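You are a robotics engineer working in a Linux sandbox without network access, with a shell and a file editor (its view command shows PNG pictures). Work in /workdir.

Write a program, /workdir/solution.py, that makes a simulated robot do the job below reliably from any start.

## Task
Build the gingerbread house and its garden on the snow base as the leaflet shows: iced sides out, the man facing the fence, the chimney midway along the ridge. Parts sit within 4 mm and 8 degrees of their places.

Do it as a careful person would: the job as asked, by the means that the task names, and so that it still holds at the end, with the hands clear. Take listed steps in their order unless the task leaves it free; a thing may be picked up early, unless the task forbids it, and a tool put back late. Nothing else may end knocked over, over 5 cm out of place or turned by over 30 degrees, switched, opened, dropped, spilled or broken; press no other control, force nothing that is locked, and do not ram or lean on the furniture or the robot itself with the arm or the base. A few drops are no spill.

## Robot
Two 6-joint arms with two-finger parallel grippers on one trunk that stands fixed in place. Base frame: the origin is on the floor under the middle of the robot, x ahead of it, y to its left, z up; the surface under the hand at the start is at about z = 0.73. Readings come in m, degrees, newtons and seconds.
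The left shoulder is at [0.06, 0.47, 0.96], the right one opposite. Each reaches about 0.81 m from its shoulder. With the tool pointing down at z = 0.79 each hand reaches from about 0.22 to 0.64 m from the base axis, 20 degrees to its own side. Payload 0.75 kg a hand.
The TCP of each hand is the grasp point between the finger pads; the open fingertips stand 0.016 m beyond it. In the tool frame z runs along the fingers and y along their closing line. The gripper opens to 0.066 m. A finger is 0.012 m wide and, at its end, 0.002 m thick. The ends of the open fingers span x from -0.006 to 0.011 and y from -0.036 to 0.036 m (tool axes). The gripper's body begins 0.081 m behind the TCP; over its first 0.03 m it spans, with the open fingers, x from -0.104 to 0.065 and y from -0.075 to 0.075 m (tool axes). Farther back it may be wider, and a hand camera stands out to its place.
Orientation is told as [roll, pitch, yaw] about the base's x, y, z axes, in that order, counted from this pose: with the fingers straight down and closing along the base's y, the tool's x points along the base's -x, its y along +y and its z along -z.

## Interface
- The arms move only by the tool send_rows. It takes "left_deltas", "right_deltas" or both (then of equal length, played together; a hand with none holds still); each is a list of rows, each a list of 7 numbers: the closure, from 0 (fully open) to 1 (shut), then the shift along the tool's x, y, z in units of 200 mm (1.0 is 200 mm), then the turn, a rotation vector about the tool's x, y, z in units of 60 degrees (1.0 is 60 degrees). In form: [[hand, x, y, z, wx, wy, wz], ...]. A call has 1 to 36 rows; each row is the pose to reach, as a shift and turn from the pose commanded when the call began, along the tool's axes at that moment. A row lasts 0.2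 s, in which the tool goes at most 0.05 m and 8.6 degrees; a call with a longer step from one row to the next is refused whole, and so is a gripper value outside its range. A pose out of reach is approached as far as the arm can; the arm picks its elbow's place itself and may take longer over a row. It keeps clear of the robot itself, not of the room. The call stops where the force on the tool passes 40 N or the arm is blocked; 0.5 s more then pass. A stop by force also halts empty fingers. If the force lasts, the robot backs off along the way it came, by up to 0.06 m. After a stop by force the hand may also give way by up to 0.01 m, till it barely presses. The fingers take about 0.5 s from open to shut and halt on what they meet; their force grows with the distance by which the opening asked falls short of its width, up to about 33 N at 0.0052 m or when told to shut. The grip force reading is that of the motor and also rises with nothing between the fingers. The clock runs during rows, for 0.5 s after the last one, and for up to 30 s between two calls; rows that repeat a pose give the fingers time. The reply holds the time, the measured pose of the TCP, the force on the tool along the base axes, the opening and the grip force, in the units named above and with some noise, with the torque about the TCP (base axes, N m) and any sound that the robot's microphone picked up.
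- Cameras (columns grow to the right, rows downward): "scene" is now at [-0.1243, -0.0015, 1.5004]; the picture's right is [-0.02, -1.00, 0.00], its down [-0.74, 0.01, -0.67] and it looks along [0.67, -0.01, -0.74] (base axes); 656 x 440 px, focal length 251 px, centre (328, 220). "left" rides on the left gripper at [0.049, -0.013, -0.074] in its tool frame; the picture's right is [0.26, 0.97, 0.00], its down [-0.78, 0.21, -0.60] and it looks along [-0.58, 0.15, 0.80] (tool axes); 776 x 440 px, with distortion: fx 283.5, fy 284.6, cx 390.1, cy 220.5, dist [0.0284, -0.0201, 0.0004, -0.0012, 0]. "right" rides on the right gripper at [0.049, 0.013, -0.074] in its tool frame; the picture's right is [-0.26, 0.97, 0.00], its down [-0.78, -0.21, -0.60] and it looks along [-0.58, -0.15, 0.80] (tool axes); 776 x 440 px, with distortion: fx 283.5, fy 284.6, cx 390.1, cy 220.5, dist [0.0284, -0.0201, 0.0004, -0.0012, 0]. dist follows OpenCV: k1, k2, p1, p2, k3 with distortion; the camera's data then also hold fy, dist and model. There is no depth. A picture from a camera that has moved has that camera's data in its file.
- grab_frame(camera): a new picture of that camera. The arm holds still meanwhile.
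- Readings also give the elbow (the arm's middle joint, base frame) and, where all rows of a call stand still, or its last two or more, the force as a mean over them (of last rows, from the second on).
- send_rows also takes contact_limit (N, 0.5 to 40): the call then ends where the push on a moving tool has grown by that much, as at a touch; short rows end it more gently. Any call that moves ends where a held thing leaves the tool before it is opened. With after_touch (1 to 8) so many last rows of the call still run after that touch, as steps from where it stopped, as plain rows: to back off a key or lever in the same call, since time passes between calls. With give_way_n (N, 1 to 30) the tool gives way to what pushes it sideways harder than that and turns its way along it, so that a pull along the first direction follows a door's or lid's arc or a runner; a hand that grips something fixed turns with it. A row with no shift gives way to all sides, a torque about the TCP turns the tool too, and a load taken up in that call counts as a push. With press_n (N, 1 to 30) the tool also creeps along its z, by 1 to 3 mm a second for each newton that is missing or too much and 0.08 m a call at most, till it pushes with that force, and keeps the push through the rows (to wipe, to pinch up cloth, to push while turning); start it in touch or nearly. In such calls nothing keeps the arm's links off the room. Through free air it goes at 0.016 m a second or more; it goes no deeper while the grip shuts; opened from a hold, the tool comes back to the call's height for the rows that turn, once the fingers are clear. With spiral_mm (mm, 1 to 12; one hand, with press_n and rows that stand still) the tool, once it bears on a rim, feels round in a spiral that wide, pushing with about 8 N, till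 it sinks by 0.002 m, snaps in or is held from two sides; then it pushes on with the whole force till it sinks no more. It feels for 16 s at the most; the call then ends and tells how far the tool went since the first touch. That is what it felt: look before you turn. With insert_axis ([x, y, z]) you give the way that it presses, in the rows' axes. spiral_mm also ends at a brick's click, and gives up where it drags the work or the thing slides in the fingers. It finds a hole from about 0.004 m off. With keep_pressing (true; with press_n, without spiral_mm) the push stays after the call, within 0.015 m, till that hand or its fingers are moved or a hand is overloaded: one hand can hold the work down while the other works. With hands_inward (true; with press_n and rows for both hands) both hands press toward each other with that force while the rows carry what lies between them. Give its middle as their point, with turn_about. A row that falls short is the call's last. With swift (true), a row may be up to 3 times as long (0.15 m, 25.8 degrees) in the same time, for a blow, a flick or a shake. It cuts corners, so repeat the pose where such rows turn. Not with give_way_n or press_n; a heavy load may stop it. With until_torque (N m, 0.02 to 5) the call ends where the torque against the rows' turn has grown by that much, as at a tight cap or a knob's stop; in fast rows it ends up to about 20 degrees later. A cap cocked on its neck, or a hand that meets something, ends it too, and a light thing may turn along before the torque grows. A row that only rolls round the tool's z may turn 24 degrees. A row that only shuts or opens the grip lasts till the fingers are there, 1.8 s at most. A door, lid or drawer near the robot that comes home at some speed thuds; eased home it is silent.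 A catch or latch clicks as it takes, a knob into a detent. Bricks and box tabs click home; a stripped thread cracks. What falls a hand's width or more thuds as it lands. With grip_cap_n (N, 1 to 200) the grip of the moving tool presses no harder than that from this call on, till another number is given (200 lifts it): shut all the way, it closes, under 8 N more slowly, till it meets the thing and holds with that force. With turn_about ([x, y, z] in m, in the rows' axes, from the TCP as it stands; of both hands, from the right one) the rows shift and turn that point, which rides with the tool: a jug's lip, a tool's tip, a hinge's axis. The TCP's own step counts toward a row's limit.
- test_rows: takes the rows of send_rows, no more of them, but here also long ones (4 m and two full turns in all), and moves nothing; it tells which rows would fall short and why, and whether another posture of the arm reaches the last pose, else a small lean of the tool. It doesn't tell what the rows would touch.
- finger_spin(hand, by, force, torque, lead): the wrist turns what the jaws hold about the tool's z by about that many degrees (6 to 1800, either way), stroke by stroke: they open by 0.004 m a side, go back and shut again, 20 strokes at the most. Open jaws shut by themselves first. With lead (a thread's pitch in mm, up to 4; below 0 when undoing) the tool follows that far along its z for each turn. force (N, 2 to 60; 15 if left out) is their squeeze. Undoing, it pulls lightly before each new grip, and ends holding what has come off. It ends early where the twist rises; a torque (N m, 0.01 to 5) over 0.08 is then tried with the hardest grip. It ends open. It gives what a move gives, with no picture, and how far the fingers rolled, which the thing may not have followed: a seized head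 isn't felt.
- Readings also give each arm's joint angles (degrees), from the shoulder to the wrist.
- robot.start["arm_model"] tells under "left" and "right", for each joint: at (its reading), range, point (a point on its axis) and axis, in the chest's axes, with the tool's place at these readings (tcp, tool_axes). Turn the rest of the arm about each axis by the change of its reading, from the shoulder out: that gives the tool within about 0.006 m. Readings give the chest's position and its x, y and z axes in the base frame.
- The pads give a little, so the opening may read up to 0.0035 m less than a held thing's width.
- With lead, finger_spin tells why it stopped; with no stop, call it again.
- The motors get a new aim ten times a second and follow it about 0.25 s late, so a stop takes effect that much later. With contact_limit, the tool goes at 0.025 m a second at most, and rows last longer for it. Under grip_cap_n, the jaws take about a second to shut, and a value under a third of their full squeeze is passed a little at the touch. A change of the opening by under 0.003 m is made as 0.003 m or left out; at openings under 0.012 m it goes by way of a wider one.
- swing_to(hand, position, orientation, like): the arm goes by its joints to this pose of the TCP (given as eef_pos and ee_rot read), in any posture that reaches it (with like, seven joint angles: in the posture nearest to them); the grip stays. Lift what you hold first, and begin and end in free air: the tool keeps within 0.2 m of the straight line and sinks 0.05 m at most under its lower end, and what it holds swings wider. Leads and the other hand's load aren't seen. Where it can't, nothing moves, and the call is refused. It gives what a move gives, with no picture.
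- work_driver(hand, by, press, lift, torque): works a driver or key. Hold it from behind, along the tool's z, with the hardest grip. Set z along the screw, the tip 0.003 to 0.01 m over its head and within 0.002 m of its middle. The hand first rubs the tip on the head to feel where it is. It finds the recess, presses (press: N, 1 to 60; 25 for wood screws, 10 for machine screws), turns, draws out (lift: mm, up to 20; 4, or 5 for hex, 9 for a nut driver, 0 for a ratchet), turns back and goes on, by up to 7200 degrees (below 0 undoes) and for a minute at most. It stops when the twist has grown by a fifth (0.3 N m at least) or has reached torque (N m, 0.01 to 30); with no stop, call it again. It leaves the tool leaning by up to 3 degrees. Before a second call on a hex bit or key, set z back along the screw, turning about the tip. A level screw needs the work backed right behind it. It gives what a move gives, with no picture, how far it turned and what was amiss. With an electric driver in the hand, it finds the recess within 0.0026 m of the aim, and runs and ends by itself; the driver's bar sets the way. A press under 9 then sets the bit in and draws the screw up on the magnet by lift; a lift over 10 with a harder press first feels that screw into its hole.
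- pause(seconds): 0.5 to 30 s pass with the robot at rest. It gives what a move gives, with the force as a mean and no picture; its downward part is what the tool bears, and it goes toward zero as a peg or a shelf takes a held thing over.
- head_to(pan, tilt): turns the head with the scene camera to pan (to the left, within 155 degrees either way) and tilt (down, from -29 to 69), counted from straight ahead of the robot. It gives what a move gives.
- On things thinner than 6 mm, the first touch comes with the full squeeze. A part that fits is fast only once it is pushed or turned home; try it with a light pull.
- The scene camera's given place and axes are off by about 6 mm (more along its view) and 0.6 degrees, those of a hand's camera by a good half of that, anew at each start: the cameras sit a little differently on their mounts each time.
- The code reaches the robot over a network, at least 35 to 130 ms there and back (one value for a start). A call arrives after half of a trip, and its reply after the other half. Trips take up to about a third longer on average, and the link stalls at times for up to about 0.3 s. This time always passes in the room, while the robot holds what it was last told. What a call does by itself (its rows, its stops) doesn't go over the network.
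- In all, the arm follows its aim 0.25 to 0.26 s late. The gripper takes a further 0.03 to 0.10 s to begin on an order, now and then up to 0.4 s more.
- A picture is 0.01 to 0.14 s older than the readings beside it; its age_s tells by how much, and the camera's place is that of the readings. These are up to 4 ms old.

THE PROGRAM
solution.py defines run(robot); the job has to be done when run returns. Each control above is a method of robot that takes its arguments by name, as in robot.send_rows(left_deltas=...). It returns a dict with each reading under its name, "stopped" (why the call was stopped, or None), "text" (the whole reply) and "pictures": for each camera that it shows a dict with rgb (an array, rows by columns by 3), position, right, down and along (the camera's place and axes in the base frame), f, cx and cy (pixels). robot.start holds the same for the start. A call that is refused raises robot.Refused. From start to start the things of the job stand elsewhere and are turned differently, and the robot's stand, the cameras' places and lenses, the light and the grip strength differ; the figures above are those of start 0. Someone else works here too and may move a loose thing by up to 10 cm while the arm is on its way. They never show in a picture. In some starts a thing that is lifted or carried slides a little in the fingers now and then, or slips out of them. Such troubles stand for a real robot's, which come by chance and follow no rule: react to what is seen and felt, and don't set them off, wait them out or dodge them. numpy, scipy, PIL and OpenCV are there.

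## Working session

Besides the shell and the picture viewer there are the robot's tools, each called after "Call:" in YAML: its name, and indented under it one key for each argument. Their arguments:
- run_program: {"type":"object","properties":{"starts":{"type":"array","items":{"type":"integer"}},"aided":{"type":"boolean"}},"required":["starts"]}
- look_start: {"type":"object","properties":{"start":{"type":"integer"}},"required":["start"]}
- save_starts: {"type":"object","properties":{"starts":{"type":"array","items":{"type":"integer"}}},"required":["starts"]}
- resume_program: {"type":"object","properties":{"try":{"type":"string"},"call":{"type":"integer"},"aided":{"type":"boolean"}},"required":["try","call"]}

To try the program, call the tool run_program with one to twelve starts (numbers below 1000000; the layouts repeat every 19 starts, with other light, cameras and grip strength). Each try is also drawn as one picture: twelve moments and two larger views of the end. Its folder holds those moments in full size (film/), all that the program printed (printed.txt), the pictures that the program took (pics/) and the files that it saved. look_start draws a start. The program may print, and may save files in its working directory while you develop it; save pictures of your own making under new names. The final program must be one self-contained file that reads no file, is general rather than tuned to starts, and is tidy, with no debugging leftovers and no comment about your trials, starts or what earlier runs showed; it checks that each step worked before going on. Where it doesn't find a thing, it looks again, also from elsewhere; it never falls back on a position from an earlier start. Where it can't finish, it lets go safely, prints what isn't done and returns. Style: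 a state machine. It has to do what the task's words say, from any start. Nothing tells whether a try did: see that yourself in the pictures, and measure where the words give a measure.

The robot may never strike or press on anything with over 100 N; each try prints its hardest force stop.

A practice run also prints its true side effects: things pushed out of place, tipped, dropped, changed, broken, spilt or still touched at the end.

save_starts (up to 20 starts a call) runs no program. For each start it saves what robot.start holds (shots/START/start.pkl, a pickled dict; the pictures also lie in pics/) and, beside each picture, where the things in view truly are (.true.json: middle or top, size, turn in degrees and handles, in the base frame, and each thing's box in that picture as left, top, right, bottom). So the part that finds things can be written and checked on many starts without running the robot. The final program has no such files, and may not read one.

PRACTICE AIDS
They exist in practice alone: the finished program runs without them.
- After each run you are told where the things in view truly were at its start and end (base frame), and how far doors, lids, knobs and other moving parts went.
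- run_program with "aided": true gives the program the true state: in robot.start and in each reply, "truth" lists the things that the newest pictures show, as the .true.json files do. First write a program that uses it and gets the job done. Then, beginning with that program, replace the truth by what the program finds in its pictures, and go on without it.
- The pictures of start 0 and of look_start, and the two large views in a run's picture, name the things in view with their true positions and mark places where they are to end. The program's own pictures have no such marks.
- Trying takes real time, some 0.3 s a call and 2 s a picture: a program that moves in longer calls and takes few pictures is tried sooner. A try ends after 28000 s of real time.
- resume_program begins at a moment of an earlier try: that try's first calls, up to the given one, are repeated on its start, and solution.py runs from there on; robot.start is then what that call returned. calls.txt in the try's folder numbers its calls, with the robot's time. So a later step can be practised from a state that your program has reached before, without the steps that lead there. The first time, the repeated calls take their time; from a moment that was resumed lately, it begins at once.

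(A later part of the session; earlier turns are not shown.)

Call:
run_program:
  starts: [338,339,340,341,342,343,344,345,346,349,354,368]

```text
start 338: the program ran to its end; ended at 1236 s after 754 calls; force stops 0; side effects: none; picture: runs/061_start338/film.png
truly, at the start (base frame, m): snow base middle [0.401, 0.109, 0.746], turned -90.0 degrees; gingerbread side wall middle [0.257, 0.335, 0.776], turned -90.0 degrees; gingerbread side wall middle [0.309, 0.335, 0.776], turned -90.0 degrees; gingerbread front gable middle [0.517, 0.335, 0.797], turned -90.0 degrees; gingerbread back gable middle [0.465, 0.335, 0.797], turned -90.0 degrees; gingerbread roof panel middle [0.361, 0.335, 0.784], turned -90.0 degrees; gingerbread roof panel middle [0.413, 0.335, 0.784], turned -90.0 degrees; gingerbread chimney middle [0.467, -0.325, 0.773], turned -90.0 degrees; forked tree half middle [0.332, -0.235, 0.771], turned -90.0 degrees; pointed tree half middle [0.397, -0.235, 0.774], turned -90.0 degrees; forked tree half middle [0.332, -0.325, 0.771], turned -90.0 degrees; pointed tree half middle [0.397, -0.325, 0.774], turned -90.0 degrees; gingerbread fence middle [0.267, -0.231, 0.76], turned -90.0 degrees; gingerbread fence middle [0.267, -0.329, 0.76], turned -90.0 degrees; gingerbread man middle [0.462, -0.223, 0.771], turned -90.0 degrees; red lollipop middle [0.514, -0.342, 0.749], turned 13.0 degrees
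truly, at the end (base frame, m): snow base middle [0.435, 0.004, 0.746], turned -39.0 degrees; gingerbread side wall middle [0.491, 0.002, 0.782], turned 51.0 degrees; gingerbread side wall middle [0.422, 0.059, 0.782], turned -129.0 degrees; gingerbread front gable middle [0.431, 0.0, 0.813], turned -39.0 degrees; gingerbread back gable middle [0.482, 0.062, 0.813], turned 140.0 degrees; gingerbread roof panel middle [0.428, 0.054, 0.841], turned -129.0 degrees; gingerbread roof panel middle [0.484, 0.008, 0.841], turned 51.0 degrees; gingerbread chimney middle [0.456, 0.031, 0.89], turned 141.0 degrees; forked tree half middle [0.332, 0.037, 0.776], turned -39.0 degrees; pointed tree half middle [0.488, -0.09, 0.79], turned -129.0 degrees; forked tree half middle [0.489, -0.091, 0.776], turned 141.0 degrees; pointed tree half middle [0.331, 0.038, 0.79], turned -129.0 degrees; gingerbread fence middle [0.332, -0.034, 0.765], turned -39.0 degrees; gingerbread fence middle [0.419, -0.105, 0.765], turned -39.0 degrees; gingerbread man middle [0.374, -0.014, 0.777], turned -38.0 degrees; red lollipop middle [0.563, -0.01, 0.777], turned -42.0 degrees
NOTES 237 right roof j1 BAD; 237 pres roof; 499 hand lolli; 514 hand lolli; 576 hand lolli; 592 hand lolli; 638 left lolli j0 BAD
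OFF [] calls 754 t 1235.5 real 2110 cpu 167

start 339: the program ran to its end; ended at 1762 s after 1277 calls; force stops 0; side effects: none; picture: runs/061_start339/film.png
truly, at the start (base frame, m): snow base middle [0.419, 0.002, 0.746], turned -128.0 degrees; gingerbread side wall middle [0.356, 0.334, 0.776], turned -90.0 degrees; gingerbread side wall middle [0.408, 0.334, 0.776], turned -90.0 degrees; gingerbread front gable middle [0.616, 0.335, 0.797], turned -90.0 degrees; gingerbread back gable middle [0.564, 0.335, 0.797], turned -90.0 degrees; gingerbread roof panel middle [0.46, 0.334, 0.784], turned -90.0 degrees; gingerbread roof panel middle [0.512, 0.335, 0.784], turned -90.0 degrees; gingerbread chimney middle [0.569, -0.325, 0.773], turned -90.0 degrees; forked tree half middle [0.433, -0.236, 0.771], turned -90.0 degrees; pointed tree half middle [0.498, -0.236, 0.774], turned -90.0 degrees; forked tree half middle [0.434, -0.326, 0.771], turned -90.0 degrees; pointed tree half middle [0.499, -0.326, 0.774], turned -90.0 degrees; gingerbread fence middle [0.368, -0.232, 0.76], turned -90.0 degrees; gingerbread fence middle [0.369, -0.33, 0.76], turned -90.0 degrees; gingerbread man middle [0.563, -0.223, 0.771], turned -90.0 degrees; red lollipop middle [0.649, -0.311, 0.759], turned 86.0 degrees
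truly, at the end (base frame, m): snow base middle [0.426, 0.003, 0.746], turned -39.0 degrees; gingerbread side wall middle [0.482, 0.002, 0.782], turned 51.0 degrees; gingerbread side wall middle [0.412, 0.058, 0.782], turned -129.0 degrees; gingerbread front gable middle [0.422, -0.001, 0.813], turned -39.0 degrees; gingerbread back gable middle [0.472, 0.062, 0.813], turned 141.0 degrees; gingerbread roof panel middle [0.419, 0.053, 0.841], turned -129.0 degrees; gingerbread roof panel middle [0.475, 0.008, 0.841], turned 51.0 degrees; gingerbread chimney middle [0.447, 0.031, 0.89], turned -39.0 degrees; forked tree half middle [0.481, -0.093, 0.776], turned 140.0 degrees; pointed tree half middle [0.481, -0.092, 0.79], turned -129.0 degrees; forked tree half middle [0.321, 0.035, 0.776], turned -39.0 degrees; pointed tree half middle [0.321, 0.035, 0.79], turned 50.0 degrees; gingerbread fence middle [0.322, -0.036, 0.765], turned -39.0 degrees; gingerbread fence middle [0.41, -0.106, 0.765], turned -39.0 degrees; gingerbread man middle [0.365, -0.015, 0.777], turned -39.0 degrees; red lollipop middle [0.554, -0.011, 0.777], turned 17.0 degrees
NOTES 259 right roof j3; 567 right loll j0 BAD; 603 right loll j0 BAD; 640 right loll j0 BAD; 731 hand lolli; 746 hand lolli; 792 left lolli j0 BAD; 830 left lolli j0 BAD; 1046 set_ lolli; 1073 hand lolli; 1087 hand lolli; 1149 left lolli j0 BAD
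OFF [] calls 1277 t 1762.0 real 3168 cpu 231

start 340: the program ran to its end; ended at 1199 s after 789 calls; force stops 0; side effects: none; picture: runs/061_start340/film.png
truly, at the start (base frame, m): snow base middle [0.42, -0.001, 0.746], turned -113.0 degrees; gingerbread side wall middle [0.307, 0.335, 0.776], turned -90.0 degrees; gingerbread side wall middle [0.359, 0.335, 0.776], turned -90.0 degrees; gingerbread front gable middle [0.567, 0.335, 0.797], turned -90.0 degrees; gingerbread back gable middle [0.515, 0.335, 0.797], turned -90.0 degrees; gingerbread roof panel middle [0.411, 0.335, 0.784], turned -90.0 degrees; gingerbread roof panel middle [0.463, 0.335, 0.784], turned -90.0 degrees; gingerbread chimney middle [0.517, -0.325, 0.773], turned -90.0 degrees; forked tree half middle [0.382, -0.235, 0.771], turned -90.0 degrees; pointed tree half middle [0.447, -0.235, 0.774], turned -90.0 degrees; forked tree half middle [0.382, -0.325, 0.771], turned -90.0 degrees; pointed tree half middle [0.447, -0.325, 0.774], turned -90.0 degrees; gingerbread fence middle [0.317, -0.231, 0.76], turned -90.0 degrees; gingerbread fence middle [0.317, -0.329, 0.76], turned -90.0 degrees; gingerbread man middle [0.512, -0.223, 0.771], turned -90.0 degrees; red lollipop middle [0.593, -0.341, 0.741], turned 118.0 degrees
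truly, at the end (base frame, m): snow base middle [0.431, -0.002, 0.746], turned -41.0 degrees; gingerbread side wall middle [0.488, -0.004, 0.782], turned 49.0 degrees; gingerbread side wall middle [0.42, 0.055, 0.782], turned -131.0 degrees; gingerbread front gable middle [0.427, -0.004, 0.813], turned -41.0 degrees; gingerbread back gable middle [0.48, 0.056, 0.813], turned 139.0 degrees; gingerbread roof panel middle [0.481, 0.002, 0.841], turned 49.0 degrees; gingerbread roof panel middle [0.427, 0.05, 0.841], turned -131.0 degrees; gingerbread chimney middle [0.454, 0.026, 0.89], turned -41.0 degrees; forked tree half middle [0.327, 0.034, 0.776], turned 139.0 degrees; pointed tree half middle [0.327, 0.033, 0.79], turned -131.0 degrees; forked tree half middle [0.482, -0.099, 0.776], turned -41.0 degrees; pointed tree half middle [0.482, -0.098, 0.79], turned 49.0 degrees; gingerbread fence middle [0.326, -0.037, 0.765], turned -41.0 degrees; gingerbread fence middle [0.411, -0.111, 0.765], turned -41.0 degrees; gingerbread man middle [0.37, -0.018, 0.777], turned -41.0 degrees; red lollipop middle [0.394, 0.122, 0.777], turned -1.0 degrees
NOTES 22 surv None; 262 right roof j1 BAD; 262 pres roof; 540 hand lolli; 581 left lolli j0 BAD; 653 hand lolli
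OFF [] calls 789 t 1198.6 real 2161 cpu 160

start 341: the program ran to its end; ended at 1013 s after 659 calls; force stops 0; side effects: none; picture: runs/061_start341/film.png
truly, at the start (base frame, m): snow base middle [0.451, 0.016, 0.746], turned -172.0 degrees; gingerbread side wall middle [0.357, 0.335, 0.776], turned -90.0 degrees; gingerbread side wall middle [0.409, 0.335, 0.776], turned -90.0 degrees; gingerbread front gable middle [0.617, 0.335, 0.797], turned -90.0 degrees; gingerbread back gable middle [0.565, 0.335, 0.797], turned -90.0 degrees; gingerbread roof panel middle [0.461, 0.335, 0.784], turned -90.0 degrees; gingerbread roof panel middle [0.513, 0.335, 0.784], turned -90.0 degrees; gingerbread chimney middle [0.567, -0.325, 0.773], turned -90.0 degrees; forked tree half middle [0.432, -0.235, 0.771], turned -90.0 degrees; pointed tree half middle [0.497, -0.235, 0.774], turned -90.0 degrees; forked tree half middle [0.432, -0.325, 0.771], turned -90.0 degrees; pointed tree half middle [0.497, -0.325, 0.774], turned -90.0 degrees; gingerbread fence middle [0.367, -0.231, 0.76], turned -90.0 degrees; gingerbread fence middle [0.367, -0.329, 0.76], turned -90.0 degrees; gingerbread man middle [0.562, -0.223, 0.771], turned -90.0 degrees; red lollipop middle [0.629, -0.315, 0.772], turned -90.0 degrees
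truly, at the end (base frame, m): snow base middle [0.424, 0.004, 0.746], turned -37.0 degrees; gingerbread side wall middle [0.41, 0.059, 0.782], turned -129.0 degrees; gingerbread side wall middle [0.481, 0.004, 0.782], turned 51.0 degrees; gingerbread front gable middle [0.42, 0.0, 0.813], turned -38.0 degrees; gingerbread back gable middle [0.47, 0.063, 0.813], turned 142.0 degrees; gingerbread roof panel middle [0.474, 0.009, 0.841], turned 51.0 degrees; gingerbread roof panel middle [0.417, 0.054, 0.841], turned -129.0 degrees; gingerbread chimney middle [0.445, 0.032, 0.89], turned -39.0 degrees; forked tree half middle [0.48, -0.09, 0.776], turned -37.0 degrees; pointed tree half middle [0.48, -0.09, 0.79], turned -127.0 degrees; forked tree half middle [0.32, 0.034, 0.776], turned -38.0 degrees; pointed tree half middle [0.32, 0.034, 0.79], turned -128.0 degrees; gingerbread fence middle [0.411, -0.105, 0.765], turned -37.0 degrees; gingerbread fence middle [0.323, -0.037, 0.765], turned -37.0 degrees; gingerbread man middle [0.364, -0.016, 0.777], turned -38.0 degrees; red lollipop middle [0.553, -0.005, 0.777], turned -21.0 degrees
NOTES 
OFF [] calls 659 t 1013.3 real 1687 cpu 129

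start 342: the program ran to its end; ended at 1194 s after 773 calls; force stops 0; side effects: none; picture: runs/061_start342/film.png
truly, at the start (base frame, m): snow base middle [0.443, 0.009, 0.746], turned 50.0 degrees; gingerbread side wall middle [0.357, 0.335, 0.776], turned -90.0 degrees; gingerbread side wall middle [0.409, 0.335, 0.776], turned -90.0 degrees; gingerbread front gable middle [0.617, 0.335, 0.797], turned -90.0 degrees; gingerbread back gable middle [0.565, 0.335, 0.797], turned -90.0 degrees; gingerbread roof panel middle [0.461, 0.335, 0.784], turned -90.0 degrees; gingerbread roof panel middle [0.513, 0.335, 0.784], turned -90.0 degrees; gingerbread chimney middle [0.567, -0.325, 0.773], turned -89.0 degrees; forked tree half middle [0.432, -0.235, 0.771], turned -90.0 degrees; pointed tree half middle [0.497, -0.235, 0.774], turned -90.0 degrees; forked tree half middle [0.432, -0.325, 0.771], turned -90.0 degrees; pointed tree half middle [0.497, -0.325, 0.774], turned -90.0 degrees; gingerbread fence middle [0.367, -0.231, 0.76], turned -90.0 degrees; gingerbread fence middle [0.367, -0.329, 0.76], turned -90.0 degrees; gingerbread man middle [0.562, -0.223, 0.771], turned -90.0 degrees; red lollipop middle [0.603, -0.312, 0.754], turned -153.0 degrees
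truly, at the end (base frame, m): snow base middle [0.43, -0.001, 0.746], turned -40.0 degrees; gingerbread side wall middle [0.487, -0.004, 0.782], turned 49.0 degrees; gingerbread side wall middle [0.419, 0.055, 0.782], turned -131.0 degrees; gingerbread front gable middle [0.426, -0.005, 0.813], turned -41.0 degrees; gingerbread back gable middle [0.478, 0.056, 0.813], turned 139.0 degrees; gingerbread roof panel middle [0.425, 0.05, 0.841], turned -131.0 degrees; gingerbread roof panel middle [0.48, 0.002, 0.841], turned 49.0 degrees; gingerbread chimney middle [0.452, 0.026, 0.89], turned -41.0 degrees; forked tree half middle [0.326, 0.035, 0.776], turned -40.0 degrees; pointed tree half middle [0.326, 0.034, 0.79], turned -132.0 degrees; forked tree half middle [0.481, -0.097, 0.776], turned -41.0 degrees; pointed tree half middle [0.48, -0.097, 0.79], turned -131.0 degrees; gingerbread fence middle [0.411, -0.109, 0.765], turned -41.0 degrees; gingerbread fence middle [0.326, -0.036, 0.765], turned -40.0 degrees; gingerbread man middle [0.369, -0.017, 0.777], turned -41.0 degrees; red lollipop middle [0.558, -0.017, 0.777], turned 142.0 degrees
NOTES 153 left wall j3; 298 left roof  j2 BAD; 298 pres roof; 644 hand lolli; 659 hand lolli
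OFF [] calls 773 t 1194.0 real 2143 cpu 167

start 343: the program ran to its end; ended at 1284 s after 886 calls; force stops 0; side effects: none; picture: runs/061_start343/film.png
truly, at the start (base frame, m): snow base middle [0.52, 0.006, 0.746], turned -64.0 degrees; gingerbread side wall middle [0.407, 0.335, 0.776], turned -90.0 degrees; gingerbread side wall middle [0.459, 0.335, 0.776], turned -90.0 degrees; gingerbread front gable middle [0.667, 0.335, 0.797], turned -90.0 degrees; gingerbread back gable middle [0.615, 0.335, 0.797], turned -90.0 degrees; gingerbread roof panel middle [0.511, 0.335, 0.784], turned -90.0 degrees; gingerbread roof panel middle [0.563, 0.335, 0.784], turned -90.0 degrees; gingerbread chimney middle [0.617, -0.325, 0.773], turned -90.0 degrees; forked tree half middle [0.482, -0.235, 0.771], turned -90.0 degrees; pointed tree half middle [0.547, -0.235, 0.774], turned -90.0 degrees; forked tree half middle [0.482, -0.325, 0.771], turned -90.0 degrees; pointed tree half middle [0.547, -0.325, 0.774], turned -90.0 degrees; gingerbread fence middle [0.417, -0.231, 0.76], turned -90.0 degrees; gingerbread fence middle [0.417, -0.329, 0.76], turned -90.0 degrees; gingerbread man middle [0.612, -0.223, 0.771], turned -90.0 degrees; red lollipop middle [0.687, -0.339, 0.741], turned 99.0 degrees
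truly, at the end (base frame, m): snow base middle [0.451, 0.0, 0.746], turned -40.0 degrees; gingerbread side wall middle [0.439, 0.056, 0.782], turned -130.0 degrees; gingerbread side wall middle [0.508, -0.001, 0.782], turned 50.0 degrees; gingerbread front gable middle [0.448, -0.003, 0.813], turned -40.0 degrees; gingerbread back gable middle [0.499, 0.059, 0.813], turned 140.0 degrees; gingerbread roof panel middle [0.502, 0.006, 0.841], turned 50.0 degrees; gingerbread roof panel middle [0.445, 0.051, 0.841], turned -130.0 degrees; gingerbread chimney middle [0.473, 0.028, 0.89], turned -40.0 degrees; forked tree half middle [0.505, -0.096, 0.776], turned -40.0 degrees; pointed tree half middle [0.505, -0.096, 0.79], turned -130.0 degrees; forked tree half middle [0.347, 0.035, 0.776], turned 141.0 degrees; pointed tree half middle [0.346, 0.035, 0.79], turned -129.0 degrees; gingerbread fence middle [0.434, -0.109, 0.765], turned -39.0 degrees; gingerbread fence middle [0.347, -0.037, 0.765], turned -39.0 degrees; gingerbread man middle [0.39, -0.017, 0.777], turned -40.0 degrees; red lollipop middle [0.579, -0.014, 0.777], turned -108.0 degrees
NOTES 243 right roof j1 BAD; 243 pres roof; 500 hand lolli; 545 left lolli j0 BAD; 603 right loll j0 BAD; 657 hand lolli; 707 left lolli j0 BAD; 741 left lolli j0 BAD; 787 left lolli j0 BAD
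OFF [] calls 886 t 1283.6 real 2315 cpu 171

start 344: the program ran to its end; ended at 1339 s after 959 calls; force stops 0; side effects: none; picture: runs/061_start344/film.png
truly, at the start (base frame, m): snow base middle [0.449, -0.002, 0.746], turned -117.0 degrees; gingerbread side wall middle [0.357, 0.335, 0.776], turned -90.0 degrees; gingerbread side wall middle [0.409, 0.335, 0.776], turned -90.0 degrees; gingerbread front gable middle [0.617, 0.335, 0.797], turned -90.0 degrees; gingerbread back gable middle [0.565, 0.335, 0.797], turned -90.0 degrees; gingerbread roof panel middle [0.461, 0.335, 0.784], turned -90.0 degrees; gingerbread roof panel middle [0.513, 0.335, 0.784], turned -90.0 degrees; gingerbread chimney middle [0.567, -0.325, 0.773], turned -90.0 degrees; forked tree half middle [0.432, -0.235, 0.771], turned -90.0 degrees; pointed tree half middle [0.497, -0.235, 0.774], turned -90.0 degrees; forked tree half middle [0.432, -0.325, 0.771], turned -90.0 degrees; pointed tree half middle [0.497, -0.325, 0.774], turned -90.0 degrees; gingerbread fence middle [0.367, -0.231, 0.76], turned -90.0 degrees; gingerbread fence middle [0.367, -0.329, 0.76], turned -90.0 degrees; gingerbread man middle [0.562, -0.223, 0.771], turned -90.0 degrees; red lollipop middle [0.629, -0.315, 0.772], turned -90.0 degrees
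truly, at the end (base frame, m): snow base middle [0.425, 0.002, 0.746], turned -39.0 degrees; gingerbread side wall middle [0.412, 0.058, 0.782], turned -129.0 degrees; gingerbread side wall middle [0.481, 0.001, 0.782], turned 51.0 degrees; gingerbread front gable middle [0.421, -0.001, 0.813], turned -39.0 degrees; gingerbread back gable middle [0.472, 0.061, 0.813], turned 141.0 degrees; gingerbread roof panel middle [0.474, 0.007, 0.841], turned 51.0 degrees; gingerbread roof panel middle [0.418, 0.053, 0.841], turned -129.0 degrees; gingerbread chimney middle [0.446, 0.03, 0.89], turned -39.0 degrees; forked tree half middle [0.479, -0.093, 0.776], turned -39.0 degrees; pointed tree half middle [0.32, 0.036, 0.79], turned -129.0 degrees; forked tree half middle [0.32, 0.035, 0.776], turned -39.0 degrees; pointed tree half middle [0.478, -0.093, 0.79], turned -129.0 degrees; gingerbread fence middle [0.409, -0.106, 0.765], turned -39.0 degrees; gingerbread fence middle [0.322, -0.036, 0.765], turned -39.0 degrees; gingerbread man middle [0.365, -0.016, 0.777], turned -39.0 degrees; red lollipop middle [0.385, 0.124, 0.777], turned 74.0 degrees
NOTES 233 right roof j1 BAD; 233 pres roof; 494 man j3; 572 right loll j0 BAD; 650 left lolli j0 BAD; 699 left lolli j0 BAD; 739 left lolli j0 BAD; 773 left lolli j0 BAD; 807 left lolli j0 BAD; 845 left lolli j0 BAD
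OFF [] calls 959 t 1339.3 real 2475 cpu 170

start 345: the program ran to its end; ended at 1298 s after 813 calls; force stops 0; side effects: none; picture: runs/061_start345/film.png
truly, at the start (base frame, m): snow base middle [0.546, 0.036, 0.746], turned 90.0 degrees; gingerbread side wall middle [0.409, 0.327, 0.776], turned -90.0 degrees; gingerbread side wall middle [0.461, 0.327, 0.776], turned -90.0 degrees; gingerbread front gable middle [0.669, 0.326, 0.797], turned -90.0 degrees; gingerbread back gable middle [0.617, 0.326, 0.797], turned -90.0 degrees; gingerbread roof panel middle [0.513, 0.327, 0.784], turned -90.0 degrees; gingerbread roof panel middle [0.565, 0.327, 0.784], turned -90.0 degrees; gingerbread chimney middle [0.617, -0.334, 0.773], turned -90.0 degrees; forked tree half middle [0.482, -0.243, 0.771], turned -90.0 degrees; pointed tree half middle [0.547, -0.243, 0.774], turned -90.0 degrees; forked tree half middle [0.482, -0.333, 0.771], turned -90.0 degrees; pointed tree half middle [0.547, -0.333, 0.774], turned -90.0 degrees; gingerbread fence middle [0.417, -0.239, 0.76], turned -90.0 degrees; gingerbread fence middle [0.417, -0.337, 0.76], turned -90.0 degrees; gingerbread man middle [0.612, -0.231, 0.771], turned -90.0 degrees; red lollipop middle [0.679, -0.324, 0.772], turned -90.0 degrees
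truly, at the end (base frame, m): snow base middle [0.45, 0.006, 0.746], turned -39.0 degrees; gingerbread side wall middle [0.436, 0.061, 0.782], turned -129.0 degrees; gingerbread side wall middle [0.507, 0.005, 0.782], turned 51.0 degrees; gingerbread front gable middle [0.446, 0.002, 0.813], turned -39.0 degrees; gingerbread back gable middle [0.496, 0.064, 0.813], turned 141.0 degrees; gingerbread roof panel middle [0.443, 0.056, 0.841], turned -129.0 degrees; gingerbread roof panel middle [0.499, 0.01, 0.841], turned 51.0 degrees; gingerbread chimney middle [0.47, 0.032, 0.89], turned -39.0 degrees; forked tree half middle [0.505, -0.089, 0.776], turned -38.0 degrees; pointed tree half middle [0.347, 0.039, 0.79], turned -128.0 degrees; forked tree half middle [0.346, 0.038, 0.776], turned -38.0 degrees; pointed tree half middle [0.504, -0.088, 0.79], turned -128.0 degrees; gingerbread fence middle [0.347, -0.034, 0.765], turned -39.0 degrees; gingerbread fence middle [0.435, -0.104, 0.765], turned -39.0 degrees; gingerbread man middle [0.39, -0.013, 0.777], turned -39.0 degrees; red lollipop middle [0.578, -0.006, 0.777], turned -49.0 degrees
NOTES 103 surv None; 203 hand back ; 220 hand back ; 383 right roof j1 BAD; 383 pres roof; 685 hand lolli
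OFF [] calls 813 t 1298.2 real 2188 cpu 166

start 346: the program ran to its end; ended at 1053 s after 635 calls; force stops 0; side effects: none; picture: runs/061_start346/film.png
truly, at the start (base frame, m): snow base middle [0.471, 0.028, 0.746], turned -131.0 degrees; gingerbread side wall middle [0.407, 0.335, 0.776], turned -90.0 degrees; gingerbread side wall middle [0.459, 0.335, 0.776], turned -90.0 degrees; gingerbread front gable middle [0.667, 0.335, 0.797], turned -90.0 degrees; gingerbread back gable middle [0.615, 0.335, 0.797], turned -90.0 degrees; gingerbread roof panel middle [0.511, 0.335, 0.784], turned -90.0 degrees; gingerbread roof panel middle [0.563, 0.335, 0.784], turned -90.0 degrees; gingerbread chimney middle [0.617, -0.325, 0.773], turned -90.0 degrees; forked tree half middle [0.482, -0.235, 0.771], turned -90.0 degrees; pointed tree half middle [0.547, -0.235, 0.774], turned -90.0 degrees; forked tree half middle [0.482, -0.325, 0.771], turned -90.0 degrees; pointed tree half middle [0.547, -0.325, 0.774], turned -90.0 degrees; gingerbread fence middle [0.417, -0.231, 0.76], turned -90.0 degrees; gingerbread fence middle [0.417, -0.329, 0.76], turned -90.0 degrees; gingerbread man middle [0.612, -0.223, 0.771], turned -90.0 degrees; red lollipop middle [0.679, -0.315, 0.772], turned -90.0 degrees
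truly, at the end (base frame, m): snow base middle [0.435, 0.007, 0.746], turned -40.0 degrees; gingerbread side wall middle [0.424, 0.063, 0.782], turned -131.0 degrees; gingerbread side wall middle [0.492, 0.005, 0.782], turned 49.0 degrees; gingerbread front gable middle [0.432, 0.004, 0.813], turned -41.0 degrees; gingerbread back gable middle [0.484, 0.065, 0.813], turned 139.0 degrees; gingerbread roof panel middle [0.431, 0.059, 0.841], turned -131.0 degrees; gingerbread roof panel middle [0.485, 0.011, 0.841], turned 49.0 degrees; gingerbread chimney middle [0.458, 0.035, 0.89], turned -41.0 degrees; forked tree half middle [0.332, 0.042, 0.776], turned 140.0 degrees; pointed tree half middle [0.332, 0.041, 0.79], turned -130.0 degrees; forked tree half middle [0.487, -0.089, 0.776], turned -40.0 degrees; pointed tree half middle [0.487, -0.089, 0.79], turned 50.0 degrees; gingerbread fence middle [0.331, -0.03, 0.765], turned -40.0 degrees; gingerbread fence middle [0.416, -0.101, 0.765], turned -40.0 degrees; gingerbread man middle [0.374, -0.01, 0.777], turned -41.0 degrees; red lollipop middle [0.561, -0.009, 0.777], turned -22.0 degrees
NOTES 499 stopped in row 6 (right hand): the; 506 hand lolli; 522 hand lolli; 634 not done: left lollipop
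OFF [] calls 635 t 1052.6 real 1813 cpu 201

start 349: the program ran to its end; ended at 1035 s after 684 calls; force stops 0; side effects: none; picture: runs/061_start349/film.png
truly, at the start (base frame, m): snow base middle [0.4, 0.073, 0.746], turned -50.0 degrees; gingerbread side wall middle [0.257, 0.335, 0.776], turned -90.0 degrees; gingerbread side wall middle [0.309, 0.335, 0.776], turned -90.0 degrees; gingerbread front gable middle [0.517, 0.335, 0.797], turned -90.0 degrees; gingerbread back gable middle [0.465, 0.335, 0.797], turned -90.0 degrees; gingerbread roof panel middle [0.361, 0.335, 0.784], turned -90.0 degrees; gingerbread roof panel middle [0.413, 0.335, 0.784], turned -90.0 degrees; gingerbread chimney middle [0.467, -0.325, 0.773], turned -90.0 degrees; forked tree half middle [0.332, -0.235, 0.771], turned -90.0 degrees; pointed tree half middle [0.397, -0.235, 0.774], turned -90.0 degrees; forked tree half middle [0.332, -0.325, 0.771], turned -90.0 degrees; pointed tree half middle [0.397, -0.325, 0.774], turned -90.0 degrees; gingerbread fence middle [0.267, -0.231, 0.76], turned -90.0 degrees; gingerbread fence middle [0.267, -0.329, 0.76], turned -90.0 degrees; gingerbread man middle [0.462, -0.223, 0.771], turned -90.0 degrees; red lollipop middle [0.529, -0.315, 0.772], turned -90.0 degrees
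truly, at the end (base frame, m): snow base middle [0.426, 0.0, 0.746], turned -39.0 degrees; gingerbread side wall middle [0.483, -0.001, 0.782], turned 51.0 degrees; gingerbread side wall middle [0.413, 0.056, 0.782], turned -129.0 degrees; gingerbread front gable middle [0.423, -0.003, 0.813], turned -39.0 degrees; gingerbread back gable middle [0.473, 0.059, 0.813], turned 141.0 degrees; gingerbread roof panel middle [0.476, 0.005, 0.841], turned 51.0 degrees; gingerbread roof panel middle [0.419, 0.05, 0.841], turned -129.0 degrees; gingerbread chimney middle [0.448, 0.028, 0.89], turned -39.0 degrees; forked tree half middle [0.322, 0.033, 0.776], turned 141.0 degrees; pointed tree half middle [0.481, -0.095, 0.79], turned -129.0 degrees; forked tree half middle [0.482, -0.095, 0.776], turned -39.0 degrees; pointed tree half middle [0.323, 0.034, 0.79], turned -129.0 degrees; gingerbread fence middle [0.323, -0.039, 0.765], turned -39.0 degrees; gingerbread fence middle [0.41, -0.109, 0.765], turned -39.0 degrees; gingerbread man middle [0.366, -0.018, 0.777], turned -39.0 degrees; red lollipop middle [0.554, -0.013, 0.777], turned -138.0 degrees
NOTES 573 left lolli j0 BAD
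OFF [] calls 684 t 1035.2 real 1821 cpu 131

start 354: the program ran to its end; ended at 1037 s after 662 calls; force stops 0; side effects: none; picture: runs/061_start354/film.png
truly, at the start (base frame, m): snow base middle [0.444, 0.048, 0.746], turned -80.0 degrees; gingerbread side wall middle [0.357, 0.335, 0.776], turned -90.0 degrees; gingerbread side wall middle [0.409, 0.335, 0.776], turned -90.0 degrees; gingerbread front gable middle [0.617, 0.335, 0.797], turned -90.0 degrees; gingerbread back gable middle [0.565, 0.335, 0.797], turned -90.0 degrees; gingerbread roof panel middle [0.461, 0.335, 0.784], turned -90.0 degrees; gingerbread roof panel middle [0.513, 0.335, 0.784], turned -90.0 degrees; gingerbread chimney middle [0.567, -0.325, 0.773], turned -90.0 degrees; forked tree half middle [0.432, -0.235, 0.771], turned -90.0 degrees; pointed tree half middle [0.497, -0.235, 0.774], turned -90.0 degrees; forked tree half middle [0.432, -0.325, 0.771], turned -90.0 degrees; pointed tree half middle [0.497, -0.325, 0.774], turned -90.0 degrees; gingerbread fence middle [0.367, -0.231, 0.76], turned -90.0 degrees; gingerbread fence middle [0.367, -0.329, 0.76], turned -90.0 degrees; gingerbread man middle [0.562, -0.223, 0.771], turned -90.0 degrees; red lollipop middle [0.629, -0.315, 0.772], turned -90.0 degrees
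truly, at the end (base frame, m): snow base middle [0.429, -0.001, 0.746], turned -38.0 degrees; gingerbread side wall middle [0.485, -0.001, 0.782], turned 52.0 degrees; gingerbread side wall middle [0.415, 0.056, 0.782], turned -128.0 degrees; gingerbread front gable middle [0.425, -0.004, 0.813], turned -39.0 degrees; gingerbread back gable middle [0.475, 0.059, 0.813], turned 141.0 degrees; gingerbread roof panel middle [0.478, 0.005, 0.841], turned 52.0 degrees; gingerbread roof panel middle [0.422, 0.051, 0.841], turned -128.0 degrees; gingerbread chimney middle [0.45, 0.028, 0.89], turned -38.0 degrees; forked tree half middle [0.485, -0.095, 0.776], turned -39.0 degrees; pointed tree half middle [0.324, 0.032, 0.79], turned -128.0 degrees; forked tree half middle [0.324, 0.032, 0.776], turned 142.0 degrees; pointed tree half middle [0.485, -0.094, 0.79], turned 51.0 degrees; gingerbread fence middle [0.414, -0.11, 0.765], turned -38.0 degrees; gingerbread fence middle [0.327, -0.041, 0.765], turned -38.0 degrees; gingerbread man middle [0.369, -0.02, 0.777], turned -38.0 degrees; red lollipop middle [0.557, -0.012, 0.777], turned -93.0 degrees
NOTES 233 right roof j1 BAD; 233 pres roof; 547 hand lolli
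OFF [] calls 662 t 1036.8 real 1809 cpu 142

start 368: the program ran to its end; ended at 1003 s after 643 calls; force stops 0; side effects: none; picture: runs/061_start368/film.png
truly, at the start (base frame, m): snow base middle [0.4, 0.073, 0.746], turned -50.0 degrees; gingerbread side wall middle [0.257, 0.335, 0.776], turned -90.0 degrees; gingerbread side wall middle [0.309, 0.335, 0.776], turned -90.0 degrees; gingerbread front gable middle [0.517, 0.335, 0.797], turned -90.0 degrees; gingerbread back gable middle [0.465, 0.335, 0.797], turned -90.0 degrees; gingerbread roof panel middle [0.361, 0.335, 0.784], turned -90.0 degrees; gingerbread roof panel middle [0.413, 0.335, 0.784], turned -90.0 degrees; gingerbread chimney middle [0.467, -0.325, 0.773], turned -90.0 degrees; forked tree half middle [0.332, -0.235, 0.771], turned -90.0 degrees; pointed tree half middle [0.397, -0.235, 0.774], turned -90.0 degrees; forked tree half middle [0.332, -0.325, 0.771], turned -90.0 degrees; pointed tree half middle [0.397, -0.325, 0.774], turned -90.0 degrees; gingerbread fence middle [0.267, -0.231, 0.76], turned -90.0 degrees; gingerbread fence middle [0.267, -0.329, 0.76], turned -90.0 degrees; gingerbread man middle [0.462, -0.223, 0.771], turned -90.0 degrees; red lollipop middle [0.529, -0.315, 0.772], turned -90.0 degrees
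truly, at the end (base frame, m): snow base middle [0.434, 0.0, 0.746], turned -41.0 degrees; gingerbread side wall middle [0.491, -0.004, 0.782], turned 48.0 degrees; gingerbread side wall middle [0.424, 0.056, 0.782], turned -132.0 degrees; gingerbread front gable middle [0.431, -0.003, 0.813], turned -42.0 degrees; gingerbread back gable middle [0.484, 0.057, 0.813], turned 138.0 degrees; gingerbread roof panel middle [0.484, 0.002, 0.841], turned 48.0 degrees; gingerbread roof panel middle [0.431, 0.051, 0.841], turned -132.0 degrees; gingerbread chimney middle [0.457, 0.027, 0.89], turned 138.0 degrees; forked tree half middle [0.485, -0.097, 0.776], turned -41.0 degrees; pointed tree half middle [0.486, -0.097, 0.79], turned -130.0 degrees; forked tree half middle [0.331, 0.036, 0.776], turned -41.0 degrees; pointed tree half middle [0.331, 0.035, 0.79], turned 49.0 degrees; gingerbread fence middle [0.329, -0.035, 0.765], turned -41.0 degrees; gingerbread fence middle [0.414, -0.109, 0.765], turned -41.0 degrees; gingerbread man middle [0.373, -0.016, 0.777], turned -41.0 degrees; red lollipop middle [0.561, -0.021, 0.777], turned -133.0 degrees
NOTES 
OFF [] calls 643 t 1002.9 real 1749 cpu 132
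```

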